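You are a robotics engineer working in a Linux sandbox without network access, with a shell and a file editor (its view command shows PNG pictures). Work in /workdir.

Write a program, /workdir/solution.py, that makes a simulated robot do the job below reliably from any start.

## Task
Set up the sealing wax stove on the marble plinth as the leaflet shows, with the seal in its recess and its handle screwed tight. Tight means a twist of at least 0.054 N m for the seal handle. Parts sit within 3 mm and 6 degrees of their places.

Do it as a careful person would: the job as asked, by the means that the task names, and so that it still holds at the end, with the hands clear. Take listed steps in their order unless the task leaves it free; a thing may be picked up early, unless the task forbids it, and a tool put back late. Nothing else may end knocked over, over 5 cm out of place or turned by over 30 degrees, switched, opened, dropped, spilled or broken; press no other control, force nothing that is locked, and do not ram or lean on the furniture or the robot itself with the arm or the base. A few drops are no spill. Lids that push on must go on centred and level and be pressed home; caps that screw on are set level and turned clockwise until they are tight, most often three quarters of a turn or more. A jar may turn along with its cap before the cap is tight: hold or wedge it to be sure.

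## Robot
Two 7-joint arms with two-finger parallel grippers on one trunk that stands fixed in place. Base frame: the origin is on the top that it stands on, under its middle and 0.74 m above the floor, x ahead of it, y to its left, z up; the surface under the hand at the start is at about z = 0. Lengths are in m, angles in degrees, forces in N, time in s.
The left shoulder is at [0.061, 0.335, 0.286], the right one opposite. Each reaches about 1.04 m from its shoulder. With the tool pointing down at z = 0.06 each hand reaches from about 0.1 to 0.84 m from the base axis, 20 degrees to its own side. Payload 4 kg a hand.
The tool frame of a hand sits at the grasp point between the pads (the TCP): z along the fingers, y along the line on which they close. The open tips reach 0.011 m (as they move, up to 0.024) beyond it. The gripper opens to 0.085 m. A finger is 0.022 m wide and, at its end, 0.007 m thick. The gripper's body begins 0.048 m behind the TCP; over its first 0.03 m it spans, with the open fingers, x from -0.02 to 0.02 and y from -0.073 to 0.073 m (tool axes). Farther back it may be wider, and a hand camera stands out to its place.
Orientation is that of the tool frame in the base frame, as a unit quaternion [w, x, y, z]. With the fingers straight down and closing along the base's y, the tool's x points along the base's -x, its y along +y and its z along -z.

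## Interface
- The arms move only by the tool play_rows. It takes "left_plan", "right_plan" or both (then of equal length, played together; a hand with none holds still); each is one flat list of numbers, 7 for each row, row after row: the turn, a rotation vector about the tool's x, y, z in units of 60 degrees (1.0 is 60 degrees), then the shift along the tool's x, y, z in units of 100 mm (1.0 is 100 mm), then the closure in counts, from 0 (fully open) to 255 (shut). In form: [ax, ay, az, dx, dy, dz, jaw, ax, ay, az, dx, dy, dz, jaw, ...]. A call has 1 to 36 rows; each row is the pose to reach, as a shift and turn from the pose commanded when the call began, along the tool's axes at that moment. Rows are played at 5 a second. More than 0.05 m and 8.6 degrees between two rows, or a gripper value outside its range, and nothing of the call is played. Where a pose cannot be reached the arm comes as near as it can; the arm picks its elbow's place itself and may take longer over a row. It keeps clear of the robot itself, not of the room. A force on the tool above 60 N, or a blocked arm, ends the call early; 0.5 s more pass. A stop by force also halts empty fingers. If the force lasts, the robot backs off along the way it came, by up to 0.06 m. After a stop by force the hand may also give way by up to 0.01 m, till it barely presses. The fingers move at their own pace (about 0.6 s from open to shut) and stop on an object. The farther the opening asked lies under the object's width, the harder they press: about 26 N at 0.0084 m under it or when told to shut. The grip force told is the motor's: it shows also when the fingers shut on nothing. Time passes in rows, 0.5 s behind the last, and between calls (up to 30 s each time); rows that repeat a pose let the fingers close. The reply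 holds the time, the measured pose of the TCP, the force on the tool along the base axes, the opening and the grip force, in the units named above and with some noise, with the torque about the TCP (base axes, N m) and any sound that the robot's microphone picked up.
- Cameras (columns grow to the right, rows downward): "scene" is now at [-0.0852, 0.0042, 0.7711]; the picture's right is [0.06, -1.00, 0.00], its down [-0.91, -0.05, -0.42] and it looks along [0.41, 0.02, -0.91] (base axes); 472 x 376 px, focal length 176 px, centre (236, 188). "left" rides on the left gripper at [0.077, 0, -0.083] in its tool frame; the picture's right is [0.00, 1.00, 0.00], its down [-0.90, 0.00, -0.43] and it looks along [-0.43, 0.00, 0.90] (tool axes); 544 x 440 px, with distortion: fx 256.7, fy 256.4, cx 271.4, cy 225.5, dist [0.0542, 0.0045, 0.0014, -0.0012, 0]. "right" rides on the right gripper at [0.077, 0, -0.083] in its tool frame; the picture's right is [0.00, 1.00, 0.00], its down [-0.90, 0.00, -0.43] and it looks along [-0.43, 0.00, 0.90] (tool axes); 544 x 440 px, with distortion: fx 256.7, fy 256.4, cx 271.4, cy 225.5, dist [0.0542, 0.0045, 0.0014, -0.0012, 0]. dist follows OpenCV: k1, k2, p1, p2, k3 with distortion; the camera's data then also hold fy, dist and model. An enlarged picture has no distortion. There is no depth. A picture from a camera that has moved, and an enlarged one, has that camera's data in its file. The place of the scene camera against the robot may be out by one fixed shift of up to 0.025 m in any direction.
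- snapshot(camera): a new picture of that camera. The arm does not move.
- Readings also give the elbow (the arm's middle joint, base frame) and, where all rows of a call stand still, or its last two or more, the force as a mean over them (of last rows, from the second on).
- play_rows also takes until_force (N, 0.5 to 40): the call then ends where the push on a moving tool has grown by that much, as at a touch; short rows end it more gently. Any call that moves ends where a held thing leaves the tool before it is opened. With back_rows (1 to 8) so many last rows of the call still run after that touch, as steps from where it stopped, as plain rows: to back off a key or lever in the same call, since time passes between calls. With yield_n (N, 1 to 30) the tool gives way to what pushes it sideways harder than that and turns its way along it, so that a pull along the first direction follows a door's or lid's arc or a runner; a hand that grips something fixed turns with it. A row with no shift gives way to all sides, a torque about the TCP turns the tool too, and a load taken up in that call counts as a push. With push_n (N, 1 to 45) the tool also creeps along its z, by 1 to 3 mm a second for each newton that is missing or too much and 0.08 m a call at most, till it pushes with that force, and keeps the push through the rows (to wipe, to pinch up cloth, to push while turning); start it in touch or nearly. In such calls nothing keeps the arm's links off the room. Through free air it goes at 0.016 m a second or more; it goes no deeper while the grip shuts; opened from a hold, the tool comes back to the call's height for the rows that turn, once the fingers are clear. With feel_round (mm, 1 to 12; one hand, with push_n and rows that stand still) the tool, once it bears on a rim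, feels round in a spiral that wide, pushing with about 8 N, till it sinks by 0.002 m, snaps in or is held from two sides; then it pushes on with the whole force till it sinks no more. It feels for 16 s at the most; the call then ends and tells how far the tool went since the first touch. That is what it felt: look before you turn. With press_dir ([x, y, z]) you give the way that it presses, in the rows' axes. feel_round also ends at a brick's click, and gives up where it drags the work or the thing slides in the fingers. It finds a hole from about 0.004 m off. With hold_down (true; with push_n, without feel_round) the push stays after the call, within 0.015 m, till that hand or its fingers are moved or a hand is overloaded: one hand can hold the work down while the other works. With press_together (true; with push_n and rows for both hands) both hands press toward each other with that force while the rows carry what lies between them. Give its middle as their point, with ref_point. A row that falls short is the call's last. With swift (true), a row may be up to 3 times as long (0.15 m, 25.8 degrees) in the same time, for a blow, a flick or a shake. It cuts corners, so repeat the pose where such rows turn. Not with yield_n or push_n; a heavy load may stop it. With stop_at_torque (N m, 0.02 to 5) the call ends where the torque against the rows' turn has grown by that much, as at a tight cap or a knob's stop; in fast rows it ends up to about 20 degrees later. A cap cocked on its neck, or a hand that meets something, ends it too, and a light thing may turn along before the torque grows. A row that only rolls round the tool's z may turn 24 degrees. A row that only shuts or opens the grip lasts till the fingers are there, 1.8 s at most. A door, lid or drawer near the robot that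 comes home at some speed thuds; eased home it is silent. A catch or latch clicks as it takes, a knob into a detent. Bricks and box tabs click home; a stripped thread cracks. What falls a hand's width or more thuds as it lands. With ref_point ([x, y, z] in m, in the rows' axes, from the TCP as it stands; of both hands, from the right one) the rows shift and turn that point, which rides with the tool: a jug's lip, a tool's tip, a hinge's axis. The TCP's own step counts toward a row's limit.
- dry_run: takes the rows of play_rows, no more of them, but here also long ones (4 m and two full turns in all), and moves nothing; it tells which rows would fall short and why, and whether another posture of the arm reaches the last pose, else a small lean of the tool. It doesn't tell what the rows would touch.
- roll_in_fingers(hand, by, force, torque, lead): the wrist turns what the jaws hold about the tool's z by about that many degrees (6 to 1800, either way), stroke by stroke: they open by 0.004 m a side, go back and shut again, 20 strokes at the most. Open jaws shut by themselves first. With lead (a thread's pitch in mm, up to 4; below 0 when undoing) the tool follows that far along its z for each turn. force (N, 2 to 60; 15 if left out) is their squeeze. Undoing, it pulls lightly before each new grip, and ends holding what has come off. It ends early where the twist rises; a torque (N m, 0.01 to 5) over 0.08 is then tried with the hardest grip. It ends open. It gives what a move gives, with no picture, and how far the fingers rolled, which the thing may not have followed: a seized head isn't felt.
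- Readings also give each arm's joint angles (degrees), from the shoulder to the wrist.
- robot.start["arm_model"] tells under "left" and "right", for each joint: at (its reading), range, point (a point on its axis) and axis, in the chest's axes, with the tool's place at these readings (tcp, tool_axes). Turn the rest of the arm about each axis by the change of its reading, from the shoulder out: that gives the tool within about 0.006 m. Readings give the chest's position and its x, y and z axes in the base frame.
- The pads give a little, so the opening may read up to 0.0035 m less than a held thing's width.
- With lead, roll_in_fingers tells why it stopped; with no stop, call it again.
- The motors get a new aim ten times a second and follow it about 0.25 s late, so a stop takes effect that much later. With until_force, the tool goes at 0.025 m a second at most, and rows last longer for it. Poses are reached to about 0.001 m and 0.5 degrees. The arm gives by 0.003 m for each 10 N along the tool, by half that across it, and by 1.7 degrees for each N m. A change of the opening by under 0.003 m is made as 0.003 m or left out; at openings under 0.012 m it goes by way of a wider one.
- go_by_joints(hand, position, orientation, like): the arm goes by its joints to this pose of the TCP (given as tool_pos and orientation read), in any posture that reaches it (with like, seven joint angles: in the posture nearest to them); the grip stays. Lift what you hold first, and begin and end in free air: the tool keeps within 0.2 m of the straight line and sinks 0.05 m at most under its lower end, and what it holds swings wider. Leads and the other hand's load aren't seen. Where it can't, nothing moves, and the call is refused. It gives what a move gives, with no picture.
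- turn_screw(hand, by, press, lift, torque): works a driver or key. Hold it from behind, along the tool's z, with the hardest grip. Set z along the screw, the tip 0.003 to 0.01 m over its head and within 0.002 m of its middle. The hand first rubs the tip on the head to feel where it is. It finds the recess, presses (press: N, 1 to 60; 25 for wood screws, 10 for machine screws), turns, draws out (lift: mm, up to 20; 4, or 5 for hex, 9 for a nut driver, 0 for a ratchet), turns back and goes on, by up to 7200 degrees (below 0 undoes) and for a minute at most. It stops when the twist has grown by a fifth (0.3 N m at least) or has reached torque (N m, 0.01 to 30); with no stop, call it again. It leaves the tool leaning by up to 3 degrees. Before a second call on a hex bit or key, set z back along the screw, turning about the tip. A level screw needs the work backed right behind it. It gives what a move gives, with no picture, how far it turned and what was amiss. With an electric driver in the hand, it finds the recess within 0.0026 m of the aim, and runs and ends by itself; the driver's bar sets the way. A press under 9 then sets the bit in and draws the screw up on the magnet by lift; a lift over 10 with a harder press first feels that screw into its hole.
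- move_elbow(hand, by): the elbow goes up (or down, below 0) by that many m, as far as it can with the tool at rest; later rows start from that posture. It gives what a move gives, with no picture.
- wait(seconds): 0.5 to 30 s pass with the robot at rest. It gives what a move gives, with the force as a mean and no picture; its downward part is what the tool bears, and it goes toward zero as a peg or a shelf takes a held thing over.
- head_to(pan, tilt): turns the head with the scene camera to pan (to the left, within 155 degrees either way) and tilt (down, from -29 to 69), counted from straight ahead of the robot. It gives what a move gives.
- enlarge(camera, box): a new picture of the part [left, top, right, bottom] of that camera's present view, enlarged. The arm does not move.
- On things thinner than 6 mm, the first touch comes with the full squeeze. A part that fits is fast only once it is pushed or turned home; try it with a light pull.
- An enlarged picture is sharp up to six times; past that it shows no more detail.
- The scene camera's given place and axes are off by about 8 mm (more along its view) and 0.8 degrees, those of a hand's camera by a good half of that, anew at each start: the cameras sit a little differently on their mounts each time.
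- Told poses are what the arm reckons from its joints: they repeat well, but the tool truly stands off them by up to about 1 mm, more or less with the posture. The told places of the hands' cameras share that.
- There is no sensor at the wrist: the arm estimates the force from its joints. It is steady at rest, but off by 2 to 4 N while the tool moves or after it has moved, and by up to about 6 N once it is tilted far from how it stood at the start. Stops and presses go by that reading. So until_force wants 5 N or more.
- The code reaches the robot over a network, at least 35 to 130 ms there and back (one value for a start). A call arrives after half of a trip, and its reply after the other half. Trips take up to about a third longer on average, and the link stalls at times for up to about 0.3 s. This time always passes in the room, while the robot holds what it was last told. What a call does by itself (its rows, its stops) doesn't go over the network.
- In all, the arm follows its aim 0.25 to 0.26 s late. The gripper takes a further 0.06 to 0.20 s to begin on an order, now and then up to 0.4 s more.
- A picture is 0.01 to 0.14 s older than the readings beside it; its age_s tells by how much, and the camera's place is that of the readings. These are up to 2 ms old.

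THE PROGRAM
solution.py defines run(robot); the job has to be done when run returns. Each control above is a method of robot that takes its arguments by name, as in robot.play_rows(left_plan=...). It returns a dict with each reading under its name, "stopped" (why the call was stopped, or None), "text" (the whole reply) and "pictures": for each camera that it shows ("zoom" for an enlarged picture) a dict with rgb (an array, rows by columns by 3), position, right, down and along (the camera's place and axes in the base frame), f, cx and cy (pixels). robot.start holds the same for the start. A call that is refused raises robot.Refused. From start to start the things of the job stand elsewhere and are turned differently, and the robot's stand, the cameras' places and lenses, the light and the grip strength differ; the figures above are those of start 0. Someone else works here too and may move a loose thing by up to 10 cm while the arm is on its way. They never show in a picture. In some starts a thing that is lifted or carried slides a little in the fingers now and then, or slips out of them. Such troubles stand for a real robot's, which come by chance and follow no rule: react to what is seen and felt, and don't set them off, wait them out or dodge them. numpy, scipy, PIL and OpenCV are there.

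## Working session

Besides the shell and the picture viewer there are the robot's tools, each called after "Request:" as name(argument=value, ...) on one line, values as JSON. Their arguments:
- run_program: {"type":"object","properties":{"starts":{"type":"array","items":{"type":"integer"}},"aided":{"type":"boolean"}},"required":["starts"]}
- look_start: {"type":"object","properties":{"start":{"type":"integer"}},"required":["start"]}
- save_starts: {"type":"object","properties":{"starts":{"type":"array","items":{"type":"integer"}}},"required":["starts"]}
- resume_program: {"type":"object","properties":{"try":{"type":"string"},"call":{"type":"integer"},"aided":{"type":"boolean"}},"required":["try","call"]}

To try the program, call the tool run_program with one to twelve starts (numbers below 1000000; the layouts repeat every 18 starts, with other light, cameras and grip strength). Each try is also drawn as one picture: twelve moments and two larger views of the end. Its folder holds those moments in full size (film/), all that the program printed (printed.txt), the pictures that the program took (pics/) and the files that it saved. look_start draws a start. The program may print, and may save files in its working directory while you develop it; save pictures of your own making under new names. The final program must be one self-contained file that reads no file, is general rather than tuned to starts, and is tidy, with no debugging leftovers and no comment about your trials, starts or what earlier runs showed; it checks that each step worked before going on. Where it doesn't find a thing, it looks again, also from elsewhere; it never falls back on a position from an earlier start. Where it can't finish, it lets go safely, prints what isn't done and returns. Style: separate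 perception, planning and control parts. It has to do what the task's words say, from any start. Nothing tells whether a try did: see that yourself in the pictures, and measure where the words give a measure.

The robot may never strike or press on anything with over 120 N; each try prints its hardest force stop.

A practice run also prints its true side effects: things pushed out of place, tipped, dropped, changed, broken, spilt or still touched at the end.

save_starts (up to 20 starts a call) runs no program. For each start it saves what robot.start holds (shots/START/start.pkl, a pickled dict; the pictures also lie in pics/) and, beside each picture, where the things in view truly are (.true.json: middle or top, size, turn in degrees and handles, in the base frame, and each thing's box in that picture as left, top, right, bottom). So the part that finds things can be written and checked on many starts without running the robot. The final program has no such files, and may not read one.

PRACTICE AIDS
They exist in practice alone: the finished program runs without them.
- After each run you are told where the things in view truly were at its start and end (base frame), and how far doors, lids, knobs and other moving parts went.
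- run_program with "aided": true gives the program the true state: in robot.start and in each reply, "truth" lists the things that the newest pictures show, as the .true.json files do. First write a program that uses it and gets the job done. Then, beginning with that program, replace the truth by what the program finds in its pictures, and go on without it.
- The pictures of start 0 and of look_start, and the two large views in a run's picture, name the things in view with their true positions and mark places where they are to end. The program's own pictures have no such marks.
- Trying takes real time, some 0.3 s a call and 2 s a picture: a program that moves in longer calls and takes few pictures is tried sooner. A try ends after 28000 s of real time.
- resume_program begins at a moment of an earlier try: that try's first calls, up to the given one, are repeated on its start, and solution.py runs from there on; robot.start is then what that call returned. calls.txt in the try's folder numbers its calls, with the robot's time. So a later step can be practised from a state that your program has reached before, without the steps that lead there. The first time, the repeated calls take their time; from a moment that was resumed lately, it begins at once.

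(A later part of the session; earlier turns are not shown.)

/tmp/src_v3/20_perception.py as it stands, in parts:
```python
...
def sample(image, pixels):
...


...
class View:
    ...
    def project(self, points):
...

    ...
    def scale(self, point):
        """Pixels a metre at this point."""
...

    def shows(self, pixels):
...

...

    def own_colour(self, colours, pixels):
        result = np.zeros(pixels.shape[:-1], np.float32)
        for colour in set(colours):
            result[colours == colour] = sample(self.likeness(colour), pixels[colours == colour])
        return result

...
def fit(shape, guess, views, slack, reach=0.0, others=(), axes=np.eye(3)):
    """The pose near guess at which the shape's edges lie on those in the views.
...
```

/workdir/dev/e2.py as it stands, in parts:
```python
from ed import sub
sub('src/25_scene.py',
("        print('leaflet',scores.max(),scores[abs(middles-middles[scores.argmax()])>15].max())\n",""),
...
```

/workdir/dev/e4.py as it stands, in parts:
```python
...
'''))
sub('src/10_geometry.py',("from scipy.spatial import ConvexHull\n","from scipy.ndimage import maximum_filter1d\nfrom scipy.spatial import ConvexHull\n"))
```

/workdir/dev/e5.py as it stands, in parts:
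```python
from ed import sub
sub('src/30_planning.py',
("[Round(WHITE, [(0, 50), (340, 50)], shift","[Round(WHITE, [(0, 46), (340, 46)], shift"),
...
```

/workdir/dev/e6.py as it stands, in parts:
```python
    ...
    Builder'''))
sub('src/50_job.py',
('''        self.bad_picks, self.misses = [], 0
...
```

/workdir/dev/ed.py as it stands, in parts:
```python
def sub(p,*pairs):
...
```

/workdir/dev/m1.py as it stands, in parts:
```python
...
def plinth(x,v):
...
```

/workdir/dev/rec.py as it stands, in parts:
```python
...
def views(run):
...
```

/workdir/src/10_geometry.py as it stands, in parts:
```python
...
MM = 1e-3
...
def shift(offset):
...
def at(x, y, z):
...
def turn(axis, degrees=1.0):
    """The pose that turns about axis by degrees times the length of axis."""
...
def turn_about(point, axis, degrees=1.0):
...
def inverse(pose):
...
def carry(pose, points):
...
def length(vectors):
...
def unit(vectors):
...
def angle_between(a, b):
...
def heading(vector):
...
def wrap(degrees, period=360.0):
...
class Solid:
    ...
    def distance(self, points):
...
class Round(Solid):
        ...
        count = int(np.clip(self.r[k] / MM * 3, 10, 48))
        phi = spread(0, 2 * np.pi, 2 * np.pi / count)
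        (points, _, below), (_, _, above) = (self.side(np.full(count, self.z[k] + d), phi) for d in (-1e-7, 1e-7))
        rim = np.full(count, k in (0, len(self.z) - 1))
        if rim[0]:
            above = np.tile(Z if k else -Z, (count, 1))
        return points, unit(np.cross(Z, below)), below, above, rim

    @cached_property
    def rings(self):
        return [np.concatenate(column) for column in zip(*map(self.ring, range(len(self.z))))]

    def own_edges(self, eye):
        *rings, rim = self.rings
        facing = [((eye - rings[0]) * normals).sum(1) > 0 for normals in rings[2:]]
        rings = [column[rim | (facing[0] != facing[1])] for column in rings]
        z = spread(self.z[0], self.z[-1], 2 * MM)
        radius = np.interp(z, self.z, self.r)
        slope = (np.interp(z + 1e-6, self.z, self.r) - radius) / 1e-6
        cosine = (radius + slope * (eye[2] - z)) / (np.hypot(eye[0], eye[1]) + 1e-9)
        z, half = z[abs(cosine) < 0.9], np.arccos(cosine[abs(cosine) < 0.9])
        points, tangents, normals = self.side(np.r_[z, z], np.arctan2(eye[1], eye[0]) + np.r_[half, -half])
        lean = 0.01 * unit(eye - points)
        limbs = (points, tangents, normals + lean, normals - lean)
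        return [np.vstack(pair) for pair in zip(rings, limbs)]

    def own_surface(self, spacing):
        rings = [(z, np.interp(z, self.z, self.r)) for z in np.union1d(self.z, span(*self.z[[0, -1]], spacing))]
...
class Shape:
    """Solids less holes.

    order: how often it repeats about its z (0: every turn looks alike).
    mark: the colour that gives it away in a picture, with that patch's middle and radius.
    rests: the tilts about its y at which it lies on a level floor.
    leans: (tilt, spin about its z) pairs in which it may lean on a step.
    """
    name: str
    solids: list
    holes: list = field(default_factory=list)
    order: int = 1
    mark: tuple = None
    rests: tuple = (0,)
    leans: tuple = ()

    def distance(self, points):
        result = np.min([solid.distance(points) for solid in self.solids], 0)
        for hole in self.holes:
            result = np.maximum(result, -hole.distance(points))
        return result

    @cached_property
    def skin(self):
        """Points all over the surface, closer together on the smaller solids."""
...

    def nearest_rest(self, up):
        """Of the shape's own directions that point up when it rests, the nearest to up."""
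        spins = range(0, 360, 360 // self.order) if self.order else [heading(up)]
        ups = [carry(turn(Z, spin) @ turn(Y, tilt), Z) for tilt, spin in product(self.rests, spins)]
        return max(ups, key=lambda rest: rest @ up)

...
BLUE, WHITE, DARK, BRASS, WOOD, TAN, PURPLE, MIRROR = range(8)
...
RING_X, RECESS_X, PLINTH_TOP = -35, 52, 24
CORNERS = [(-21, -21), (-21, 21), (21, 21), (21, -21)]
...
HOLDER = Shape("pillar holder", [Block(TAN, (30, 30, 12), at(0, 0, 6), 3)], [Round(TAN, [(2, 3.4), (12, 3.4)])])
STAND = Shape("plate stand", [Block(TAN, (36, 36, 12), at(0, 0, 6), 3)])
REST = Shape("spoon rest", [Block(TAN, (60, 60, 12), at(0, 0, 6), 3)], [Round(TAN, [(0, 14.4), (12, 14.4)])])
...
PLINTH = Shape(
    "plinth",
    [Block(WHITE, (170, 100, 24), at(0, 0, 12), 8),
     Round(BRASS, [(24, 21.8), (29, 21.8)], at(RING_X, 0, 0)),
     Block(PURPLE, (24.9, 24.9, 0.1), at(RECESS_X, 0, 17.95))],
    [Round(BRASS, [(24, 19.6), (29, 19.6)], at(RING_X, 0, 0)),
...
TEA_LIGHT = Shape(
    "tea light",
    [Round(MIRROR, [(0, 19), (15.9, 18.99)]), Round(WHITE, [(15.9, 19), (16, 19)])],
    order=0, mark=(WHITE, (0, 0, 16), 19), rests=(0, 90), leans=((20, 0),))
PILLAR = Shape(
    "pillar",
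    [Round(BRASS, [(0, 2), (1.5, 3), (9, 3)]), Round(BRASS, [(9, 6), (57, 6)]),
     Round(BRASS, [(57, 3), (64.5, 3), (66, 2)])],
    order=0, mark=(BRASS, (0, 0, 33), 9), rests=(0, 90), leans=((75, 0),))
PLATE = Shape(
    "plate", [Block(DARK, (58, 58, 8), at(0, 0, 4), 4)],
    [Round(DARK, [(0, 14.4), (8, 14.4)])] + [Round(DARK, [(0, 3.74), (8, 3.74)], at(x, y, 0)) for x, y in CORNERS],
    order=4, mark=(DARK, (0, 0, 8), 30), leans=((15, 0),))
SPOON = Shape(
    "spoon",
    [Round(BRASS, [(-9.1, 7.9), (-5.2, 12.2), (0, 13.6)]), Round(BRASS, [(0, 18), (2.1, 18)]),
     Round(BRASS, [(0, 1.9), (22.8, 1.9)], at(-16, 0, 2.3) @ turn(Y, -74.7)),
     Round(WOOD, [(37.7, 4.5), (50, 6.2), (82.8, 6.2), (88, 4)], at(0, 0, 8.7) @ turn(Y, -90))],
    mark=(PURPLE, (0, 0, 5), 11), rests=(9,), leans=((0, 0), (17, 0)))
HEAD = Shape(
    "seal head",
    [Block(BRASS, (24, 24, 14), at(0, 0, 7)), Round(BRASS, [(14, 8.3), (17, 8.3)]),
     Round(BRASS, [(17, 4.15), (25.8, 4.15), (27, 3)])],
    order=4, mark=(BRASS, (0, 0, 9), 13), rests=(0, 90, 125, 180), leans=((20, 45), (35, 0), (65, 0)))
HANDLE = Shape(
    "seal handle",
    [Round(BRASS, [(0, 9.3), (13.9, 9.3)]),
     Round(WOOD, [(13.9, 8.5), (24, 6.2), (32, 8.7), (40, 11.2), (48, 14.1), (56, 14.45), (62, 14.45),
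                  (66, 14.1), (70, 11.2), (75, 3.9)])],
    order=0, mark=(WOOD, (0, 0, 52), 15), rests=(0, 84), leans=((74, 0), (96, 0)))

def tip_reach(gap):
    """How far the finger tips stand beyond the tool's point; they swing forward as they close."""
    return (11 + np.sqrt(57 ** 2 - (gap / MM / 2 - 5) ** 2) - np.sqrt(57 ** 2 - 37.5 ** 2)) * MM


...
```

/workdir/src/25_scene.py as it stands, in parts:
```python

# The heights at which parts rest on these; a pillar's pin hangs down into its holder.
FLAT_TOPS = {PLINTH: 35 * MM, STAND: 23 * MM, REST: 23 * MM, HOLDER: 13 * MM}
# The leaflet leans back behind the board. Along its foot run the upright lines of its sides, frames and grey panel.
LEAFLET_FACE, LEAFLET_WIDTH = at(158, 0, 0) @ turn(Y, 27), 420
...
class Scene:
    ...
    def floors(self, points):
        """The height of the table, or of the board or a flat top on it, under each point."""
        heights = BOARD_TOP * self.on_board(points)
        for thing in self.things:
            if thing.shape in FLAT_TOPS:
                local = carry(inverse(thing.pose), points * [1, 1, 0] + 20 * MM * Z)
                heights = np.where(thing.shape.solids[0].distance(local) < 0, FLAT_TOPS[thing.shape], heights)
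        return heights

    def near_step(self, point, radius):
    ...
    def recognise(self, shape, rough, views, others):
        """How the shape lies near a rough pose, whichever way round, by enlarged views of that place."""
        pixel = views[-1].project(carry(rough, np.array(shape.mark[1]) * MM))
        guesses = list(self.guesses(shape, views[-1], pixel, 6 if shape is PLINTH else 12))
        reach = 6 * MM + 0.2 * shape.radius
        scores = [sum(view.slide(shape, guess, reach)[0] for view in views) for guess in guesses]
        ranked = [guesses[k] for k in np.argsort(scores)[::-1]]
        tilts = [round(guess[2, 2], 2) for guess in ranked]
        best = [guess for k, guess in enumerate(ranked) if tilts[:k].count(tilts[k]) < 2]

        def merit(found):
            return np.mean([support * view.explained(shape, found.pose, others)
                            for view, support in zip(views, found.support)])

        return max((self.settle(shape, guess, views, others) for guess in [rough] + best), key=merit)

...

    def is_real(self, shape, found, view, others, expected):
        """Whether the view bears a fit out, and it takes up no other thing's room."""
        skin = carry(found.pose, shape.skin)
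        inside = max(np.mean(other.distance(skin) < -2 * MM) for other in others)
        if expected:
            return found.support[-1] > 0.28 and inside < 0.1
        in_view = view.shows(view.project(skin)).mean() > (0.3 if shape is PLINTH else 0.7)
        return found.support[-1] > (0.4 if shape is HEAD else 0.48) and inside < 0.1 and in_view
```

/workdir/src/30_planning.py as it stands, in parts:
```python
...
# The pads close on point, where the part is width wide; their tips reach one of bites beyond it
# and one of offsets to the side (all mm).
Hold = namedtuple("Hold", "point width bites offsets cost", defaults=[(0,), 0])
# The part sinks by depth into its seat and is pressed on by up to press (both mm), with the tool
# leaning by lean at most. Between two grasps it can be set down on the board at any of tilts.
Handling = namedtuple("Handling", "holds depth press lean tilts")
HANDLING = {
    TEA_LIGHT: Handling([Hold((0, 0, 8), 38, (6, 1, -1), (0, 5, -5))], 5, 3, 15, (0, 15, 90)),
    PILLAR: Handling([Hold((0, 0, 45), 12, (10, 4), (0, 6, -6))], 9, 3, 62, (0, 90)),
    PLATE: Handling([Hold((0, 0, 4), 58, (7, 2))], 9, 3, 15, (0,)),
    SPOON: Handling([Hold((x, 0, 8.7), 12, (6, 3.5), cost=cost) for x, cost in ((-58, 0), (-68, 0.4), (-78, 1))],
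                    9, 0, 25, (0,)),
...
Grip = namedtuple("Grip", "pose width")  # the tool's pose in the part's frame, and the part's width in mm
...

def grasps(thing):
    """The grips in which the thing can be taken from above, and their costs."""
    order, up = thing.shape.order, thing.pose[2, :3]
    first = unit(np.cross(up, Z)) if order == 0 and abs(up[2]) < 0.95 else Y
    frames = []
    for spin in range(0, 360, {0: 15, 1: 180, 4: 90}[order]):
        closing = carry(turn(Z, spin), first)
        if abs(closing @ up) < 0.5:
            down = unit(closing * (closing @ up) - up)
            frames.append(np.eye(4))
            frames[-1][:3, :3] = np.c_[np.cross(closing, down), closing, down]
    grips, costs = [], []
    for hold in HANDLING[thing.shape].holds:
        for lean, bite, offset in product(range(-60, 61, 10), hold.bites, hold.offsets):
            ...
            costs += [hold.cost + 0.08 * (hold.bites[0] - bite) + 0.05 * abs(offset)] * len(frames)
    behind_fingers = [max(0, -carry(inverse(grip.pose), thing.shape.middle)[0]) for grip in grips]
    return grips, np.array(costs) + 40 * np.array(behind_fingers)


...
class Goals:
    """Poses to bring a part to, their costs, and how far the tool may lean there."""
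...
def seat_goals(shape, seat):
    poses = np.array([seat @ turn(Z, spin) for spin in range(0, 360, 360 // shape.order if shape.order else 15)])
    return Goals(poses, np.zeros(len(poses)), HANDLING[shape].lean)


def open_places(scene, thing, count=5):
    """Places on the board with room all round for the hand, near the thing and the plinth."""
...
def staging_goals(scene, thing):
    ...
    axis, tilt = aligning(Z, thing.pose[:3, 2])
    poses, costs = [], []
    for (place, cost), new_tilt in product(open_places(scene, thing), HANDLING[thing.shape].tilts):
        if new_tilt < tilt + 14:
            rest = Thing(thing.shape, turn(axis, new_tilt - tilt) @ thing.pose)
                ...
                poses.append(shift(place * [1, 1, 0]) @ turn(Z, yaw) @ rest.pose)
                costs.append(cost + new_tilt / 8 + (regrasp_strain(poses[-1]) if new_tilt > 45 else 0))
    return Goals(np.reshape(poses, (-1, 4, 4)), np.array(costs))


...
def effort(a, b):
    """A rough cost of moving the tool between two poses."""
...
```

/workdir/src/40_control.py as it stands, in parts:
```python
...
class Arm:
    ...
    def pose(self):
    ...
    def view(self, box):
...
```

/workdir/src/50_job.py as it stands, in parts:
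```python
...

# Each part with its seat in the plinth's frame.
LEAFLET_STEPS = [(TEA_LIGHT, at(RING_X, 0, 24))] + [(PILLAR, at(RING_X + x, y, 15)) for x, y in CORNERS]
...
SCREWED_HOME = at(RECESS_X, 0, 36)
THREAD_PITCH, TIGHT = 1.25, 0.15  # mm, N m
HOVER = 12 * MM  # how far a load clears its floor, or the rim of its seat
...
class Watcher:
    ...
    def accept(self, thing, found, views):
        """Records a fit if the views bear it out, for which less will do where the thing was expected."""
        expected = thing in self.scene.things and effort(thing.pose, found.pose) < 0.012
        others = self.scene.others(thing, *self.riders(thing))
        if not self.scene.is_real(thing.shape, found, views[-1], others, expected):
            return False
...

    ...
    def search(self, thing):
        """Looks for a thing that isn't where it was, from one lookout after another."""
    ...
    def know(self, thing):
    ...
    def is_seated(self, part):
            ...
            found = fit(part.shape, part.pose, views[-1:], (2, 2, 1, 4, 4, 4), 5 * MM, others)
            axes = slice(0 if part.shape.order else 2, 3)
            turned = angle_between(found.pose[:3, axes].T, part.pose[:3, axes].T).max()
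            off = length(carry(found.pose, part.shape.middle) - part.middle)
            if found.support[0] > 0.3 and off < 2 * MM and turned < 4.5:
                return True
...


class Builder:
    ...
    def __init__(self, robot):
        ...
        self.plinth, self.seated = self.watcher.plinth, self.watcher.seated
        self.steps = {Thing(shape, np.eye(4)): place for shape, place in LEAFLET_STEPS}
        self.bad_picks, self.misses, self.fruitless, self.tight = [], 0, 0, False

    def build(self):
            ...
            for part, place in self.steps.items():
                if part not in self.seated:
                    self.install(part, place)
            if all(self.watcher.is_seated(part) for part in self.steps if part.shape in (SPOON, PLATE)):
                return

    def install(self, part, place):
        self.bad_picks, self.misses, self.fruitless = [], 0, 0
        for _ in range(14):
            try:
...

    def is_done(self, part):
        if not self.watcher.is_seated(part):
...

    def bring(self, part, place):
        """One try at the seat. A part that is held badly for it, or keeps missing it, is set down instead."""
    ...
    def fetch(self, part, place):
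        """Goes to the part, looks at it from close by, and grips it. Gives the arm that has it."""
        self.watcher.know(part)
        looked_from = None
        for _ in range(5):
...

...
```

View /workdir/dev/v.png

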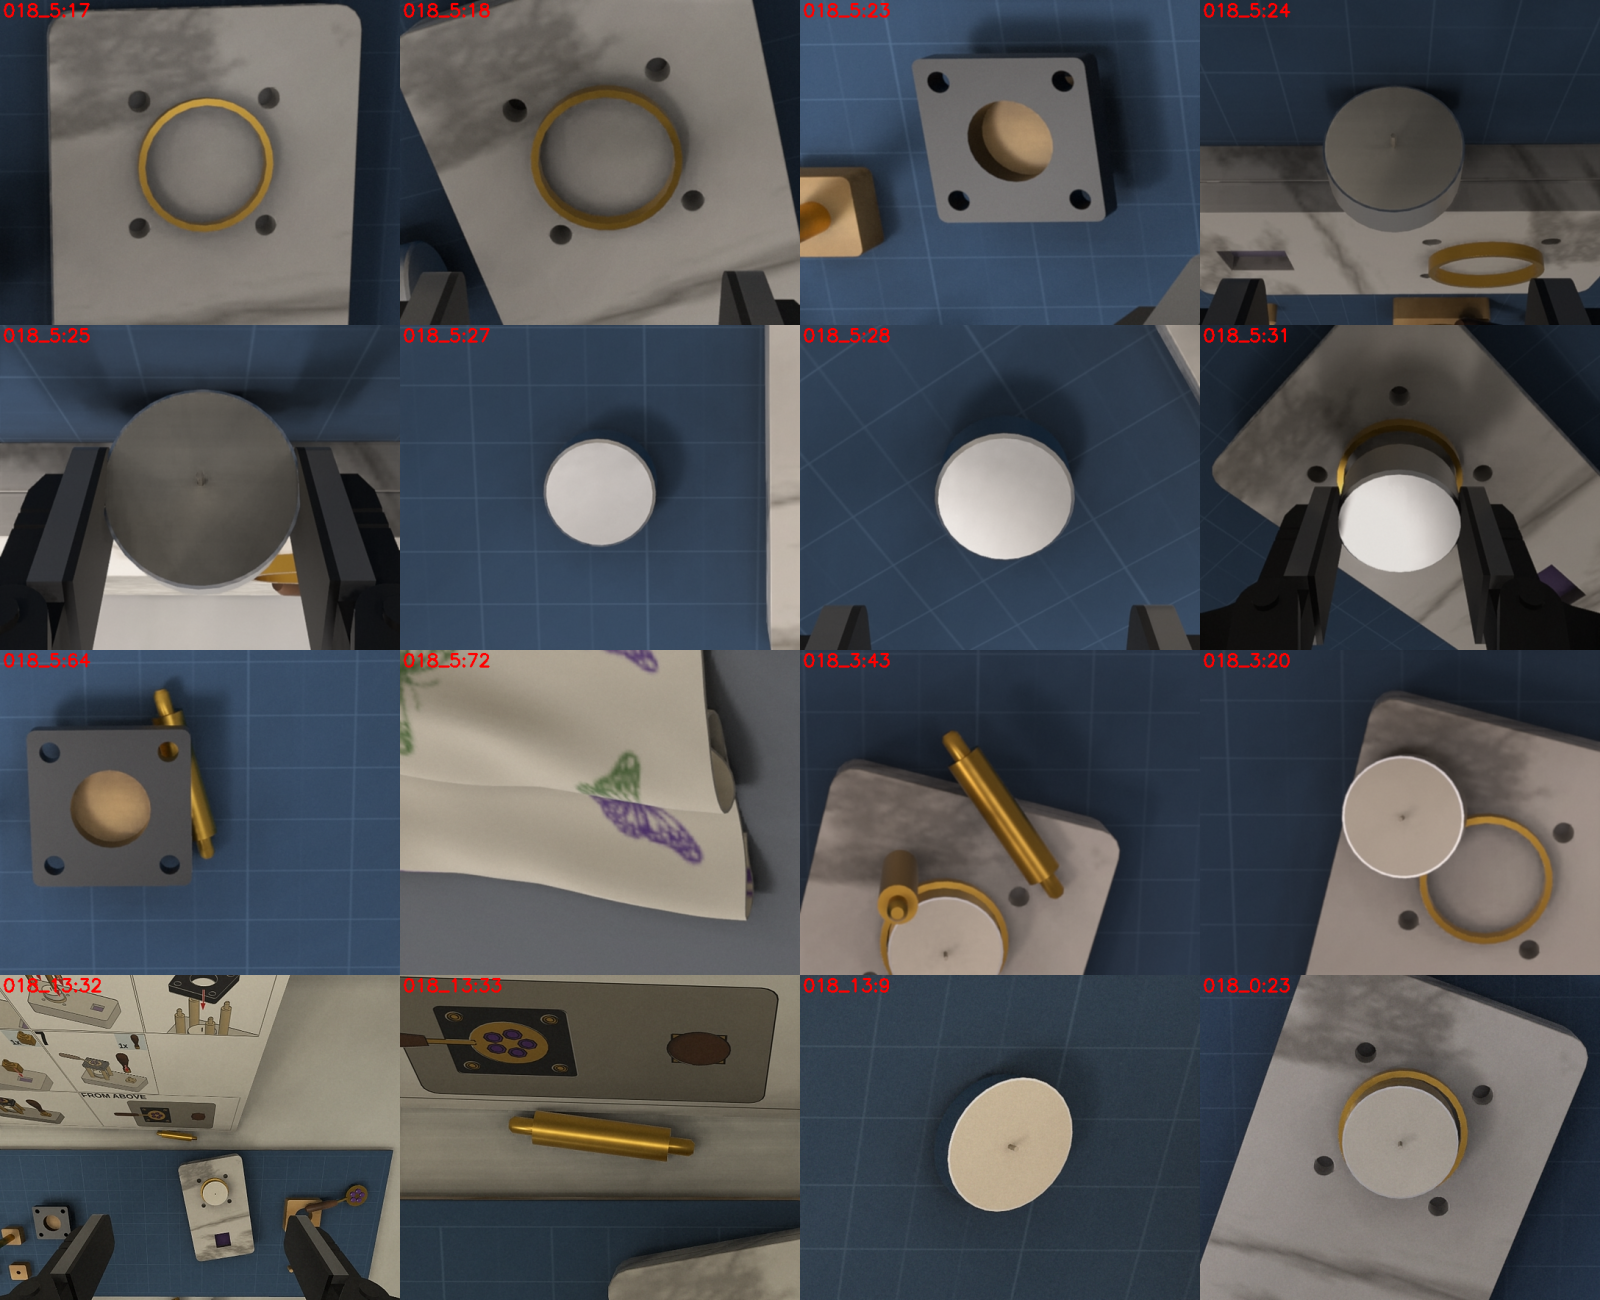

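```bash
cd /workdir/dev && cat > e7.py <<'EOF'
from ed import sub
sub('src/10_geometry.py',
('''    leans: (tilt, spin about its z) pairs in which it may lean on a step.
''','''    leans: (tilt, spin about its z) pairs in which it may lean on a step.
    reversible: whether its two ends are alike.
'''),
('''    leans: tuple = ()
''','''    leans: tuple = ()
    reversible: bool = False
'''),
('''    def nearest_rest(self, up):''','''    @cached_property
    def end_for_end(self):
        return turn_about(self.middle, X, 180)

    def misfit(self, a, b):
        """How far two poses of the shape lie apart, and by what angle, taking those that look alike as one."""
        change = inverse(a) @ b
        tilt = angle_between(change[:3, 2], Z)
        spin = abs(wrap(heading(change[:3, 0]), 360 / self.order)) if self.order else 0
        return length(carry(change, self.middle) - self.middle), max(spin, min(tilt, 180 - tilt * self.reversible))

    def nearest_rest(self, up):'''),
("mark=(WHITE, (0, 0, 16), 19), rests=(0, 90), leans=((20, 0),))","mark=(WHITE, (0, 0, 16), 19), rests=(0, 90, 180), leans=((10, 0), (20, 0)))\nWICK = 17.5 * MM * Z"),
("rests=(0, 90), leans=((75, 0),))","rests=(0, 90, 180), leans=((75, 0), (60, 0)), reversible=True)"),
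('''

def tip_reach(gap):''','''
# The leaflet's steps: each part with its seat in the plinth's frame.
STEPS = [(TEA_LIGHT, at(RING_X, 0, 24))] + [(PILLAR, at(RING_X + x, y, 15)) for x, y in CORNERS]
STEPS += [(PLATE, at(RING_X, 0, 72)), (SPOON, at(RING_X, 0, 80)),
          (HEAD, at(RECESS_X, 0, 18)), (HANDLE, at(RECESS_X, 0, 41))]
SCREWED_HOME = at(RECESS_X, 0, 36)


def tip_reach(gap):'''))
sub('src/20_perception.py',
('''    def own_colour(self, colours, pixels):''','''    def speck(self, point):
        """By what share the darkest spot close to the point is darker than what lies round it."""
        offsets = np.array(list(product(np.arange(-6, 6.1, 0.25), repeat=2)))
        patch = sample(self.rgb, self.project(point) + offsets * MM * self.scale(point)).mean(1).reshape(49, 49)
        patch = cv2.GaussianBlur(patch, (0, 0), 1)
        filled = cv2.morphologyEx(patch, cv2.MORPH_CLOSE, np.ones((13, 13)))
        return (1 - patch / filled)[12:-12, 12:-12].max()

    def own_colour(self, colours, pixels):'''))
sub('src/25_scene.py',
('''# The heights at which parts rest on these; a pillar's pin hangs down into its holder.
FLAT_TOPS = {PLINTH: 35 * MM, STAND: 23 * MM, REST: 23 * MM, HOLDER: 13 * MM}
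''','''# The heights (mm) at which parts rest on these, and in the plinth's holes; a pillar's pin hangs down into its holder.
FLOORS = {PLINTH: [(PLINTH.solids[0], 35), (PLINTH.holes[1], 29)] + [(hole, 26) for hole in PLINTH.holes[2:]],
          STAND: [(STAND.solids[0], 23)], REST: [(REST.solids[0], 23)], HOLDER: [(HOLDER.solids[0], 13)]}
'''),
('''            if thing.shape in FLAT_TOPS:
                local = carry(inverse(thing.pose), points * [1, 1, 0] + 20 * MM * Z)
                heights = np.where(thing.shape.solids[0].distance(local) < 0, FLAT_TOPS[thing.shape], heights)
        return heights
''','''            for solid, height in FLOORS.get(thing.shape, []):
                local = carry(inverse(thing.pose), points) * [1, 1, 0] + (20 if thing.shape is PLINTH else 9) * MM * Z
                heights = np.where(solid.distance(local) < 0, height * MM, heights)
        return heights

    def seats(self, shape):
        """The poses in which the shape would sit in the plinth, or on what is seated there."""
        return [thing.pose @ place for thing in self.things if thing.shape is PLINTH
                for seated, place in STEPS if seated is shape]
'''),
('''        best = [guess for k, guess in enumerate(ranked) if tilts[:k].count(tilts[k]) < 2]
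''','''        best = [guess for k, guess in enumerate(ranked) if tilts[:k].count(tilts[k]) < 2]
        best += [seat for seat in self.seats(shape) if length(views[-1].project(carry(seat, mark)) - pixel)
                 < shape.radius * views[-1].scale(seat[:3, 3])]
'''),
('''        pixel = views[-1].project(carry(rough, np.array(shape.mark[1]) * MM))
''','''        mark = np.array(shape.mark[1]) * MM
        pixel = views[-1].project(carry(rough, mark))
'''),
('''    def is_real(self, shape, found''','''    @staticmethod
    def right_way_round(shape, found, view):
        """The fit, with a tea light turned end for end if the face in view says so: its top has the wick."""
        facing = unit(view.eye - carry(found.pose, shape.middle)) @ found.pose[:3, 2]
        if shape is not TEA_LIGHT or abs(facing) < 0.35:
            return found
        top_in_view = found.pose if facing > 0 else found.pose @ shape.end_for_end
        has_wick = view.speck(carry(top_in_view, WICK)) > 0.1
        return found._replace(pose=top_in_view if has_wick else top_in_view @ shape.end_for_end)

    def is_real(self, shape, found'''),
('''        if expected:
''','''        if shape is TEA_LIGHT and found.pose[2, 2] < 0.5 and any(
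                shape.misfit(seat, found.pose)[0] < 8 * MM for seat in self.seats(shape)):
            return False  # without a wick, that is the empty ring
        if expected:
'''))
sub('src/30_planning.py',
('''# and one of offsets to the side (all mm).
Hold = namedtuple("Hold", "point width bites offsets cost", defaults=[(0,), 0])''',
'''# and one of offsets to the side (all mm). They close across its z, unless it is held lengthwise.
Hold = namedtuple("Hold", "point width bites offsets cost lengthwise", defaults=[(0,), 0, False])'''),
("Between two grasps it can be set down on the board at any of tilts.","Between two grasps it can be set down on the board at any of tilts, each at its cost."),
(("    TEA_LIGHT: Handling([Hold","}\n\nPosture"),
'''    TEA_LIGHT: Handling([Hold((0, 0, 8), 38, (6, 1, -1), (0, 5, -5)), Hold((0, 0, 8), 16, (4, -6), (0,), 4, True)],
                        5, 3, 15, {0: 0, 15: 2, 90: 11, 180: 25}),
    PILLAR: Handling([Hold((0, 0, z), 12, (10, 4, 1), cost=cost) for z, cost in ((45, 0), (21, 0.2), (55, 1), (11, 1))]
                     + [Hold((0, 0, z), 6, (4, 1), cost=4) for z in (-2, 68)] + [Hold((0, 0, 33), 66, (4, 2), (0, 7, -7), 5, True)],
                     9, 3, 62, {90: 0, 0: 15}),
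    PLATE: Handling([Hold((0, 0, 4), 58, (7, 2), (0, 12, -12))], 9, 3, 15, {0: 0}),
    SPOON: Handling([Hold((x, 0, 8.7), 12, (6, 3.5), cost=cost) for x, cost in ((-58, 0), (-68, 0.4), (-78, 1))],
                    9, 0, 25, {0: 0}),
    HEAD: Handling([Hold((0, 0, 7), 24, (5, 2, -1), (0, 4, -4))], 6, 3, 15, {0: 0, 15: 2, 30: 4, 90: 11, 125: 16}),
    HANDLE: Handling([Hold((0, 0, 57), 29, (10, 6), (0, 5, -5)), Hold((0, 0, 7), 19, (6, 4), (0, 5, -5), 2)],
                     4, 3, 3, {0: 0, 84: 10}),
'''),
(("def grasps(thing):","    behind_fingers ="),
'''def hand_frames(thing, hold):
    """The ways to turn a hand for the hold, in the thing's frame: the jaws about level, the fingers pointing down."""
    order, up = thing.shape.order, thing.pose[2, :3]
    first = unit(np.cross(up, Z)) if order == 0 and abs(up[2]) < 0.95 else Y
    across = [carry(turn(Z, spin), first) for spin in range(0, 360, {0: 15, 1: 180, 4: 90}[order])]
    for closing in (Z, -Z) if hold.lengthwise else across:
        if abs(closing @ up) < 0.5:
            down, frame = unit(closing * (closing @ up) - up), at(*hold.point)
            frame[:3, :3] = np.c_[np.cross(closing, down), closing, down]
            yield frame


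def grasps(thing):
    """The grips in which the thing can be taken from above, and their costs."""
    grips, costs = [], []
    for hold in HANDLING[thing.shape].holds:
        frames = np.reshape(list(hand_frames(thing, hold)), (-1, 4, 4))
        for lean, bite, offset in product(range(-60, 61, 10), hold.bites, hold.offsets):
            approach = turn(Y, lean) @ at(offset, 0, bite - tip_reach(hold.width * MM) / MM)
            grips += [Grip(pose, hold.width) for pose in frames @ approach]
            costs += [hold.cost + 0.08 * (hold.bites[0] - bite) + 0.05 * abs(offset)] * len(frames)
'''),
('''    return Goals(poses, np.zeros(len(poses)), HANDLING[shape].lean)''','''    poses = np.vstack([poses, poses @ shape.end_for_end]) if shape.reversible else poses
    return Goals(poses, np.zeros(len(poses)), HANDLING[shape].lean)'''),
('''    for (place, cost), new_tilt in product(open_places(scene, thing), HANDLING[thing.shape].tilts):
        if new_tilt < tilt + 14:''','''    for (place, cost), (new_tilt, price) in product(open_places(scene, thing), HANDLING[thing.shape].tilts.items()):
        if new_tilt < tilt + 14 or thing.shape.reversible:'''),
("cost + new_tilt / 8 + (regrasp","cost + price + (regrasp"))
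sub('src/50_job.py',
(("# Each part with its seat","THREAD_PITCH"),""),
("in LEAFLET_STEPS}","in STEPS}"),
('''        expected = thing in self.scene.things and effort(thing.pose, found.pose) < 0.012
''','''        found = self.scene.right_way_round(thing.shape, found, views[-1])
        off, turned = thing.shape.misfit(thing.pose, found.pose)
        expected = thing in self.scene.things and off + turned / 350 < 0.012
'''),
('''            axes = slice(0 if part.shape.order else 2, 3)
            turned = angle_between(found.pose[:3, axes].T, part.pose[:3, axes].T).max()
            off = length(carry(found.pose, part.shape.middle) - part.middle)
''','''            off, turned = part.shape.misfit(part.pose, self.scene.right_way_round(part.shape, found, views[-1]).pose)
'''),
('''                if part not in self.seated:
                    self.bring(part, place)
''','''                if part not in self.scene.things:
                    self.recover(part, place)
                elif part not in self.seated:
                    self.bring(part, place)
'''),
('''    def is_done(self, part):''','''    def recover(self, part, place):
        """Finds a lost part again, which may have fallen right into its seat."""
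        self.watcher.search(part)
        off, turned = part.shape.misfit(self.plinth.pose @ place, part.pose)
        if off < 5 * MM and turned < 5:
            self.seated[part], part.pose = place, self.plinth.pose @ place

    def is_done(self, part):'''),
("        self.watcher.know(part)\n        looked_from","        looked_from"),
("for _ in range(14):","for _ in range(20):"))
EOF
python e7.py && cat > u7.py <<'EOF'
from rec import *
import re
for run in sys.argv[1:]:
    P,V=views(run); tr=open(f'/workdir/runs/{run}/trace.txt').read(); out=[]
    ks=sorted({int(k) for k in re.findall(r' p(\d+) +(?:accept\(tea light\) ok|is_seated\(tea light\))',tr)})
    for k in ks:
        t=[t for t in P[k]['truth'] if t['name']=='tea light']
        if not t or t[0]['tilt'] not in (0,180): continue
        v=V[k]; pose=shift(np.array(t[0]['centre'])-[0,0,0.008])
        if not v.shows(v.project(pose[None,:3,3]))[0]: continue
        f=fit(TEA_LIGHT,pose,[v],(5,5,0.4,.3,.3,10),8*MM)
        out.append(f"{k}:{v.speck(carry(f.pose,WICK)):.2f}"+('!' if t[0]['tilt'] else ''))
    print(run,*out)
EOF
bash par.sh u7.py 015_start{23,24,31,33} 016_start{12,14,33} 018_start{0,3,5,13}
```

```text
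015_start23 9:0.46
015_start31 9:0.35
016_start12 9:0.33 13:0.41 17:0.46
016_start33 9:0.32 16:0.38 20:0.45
018_start3 9:0.50 13:0.41 16:0.34 17:0.35 26:0.41
018_start13 9:0.38 13:0.39 16:0.45 17:0.42 25:0.44
015_start24 9:0.33
015_start33 9:0.32
016_start14 9:0.42 15:0.43 20:0.40
018_start0 15:0.44 20:0.41 23:0.41 24:0.46 27:0.38 28:0.39 32:0.41
018_start5 9:0.48 13:0.46 27:0.01! 28:0.00! 32:0.01!
```

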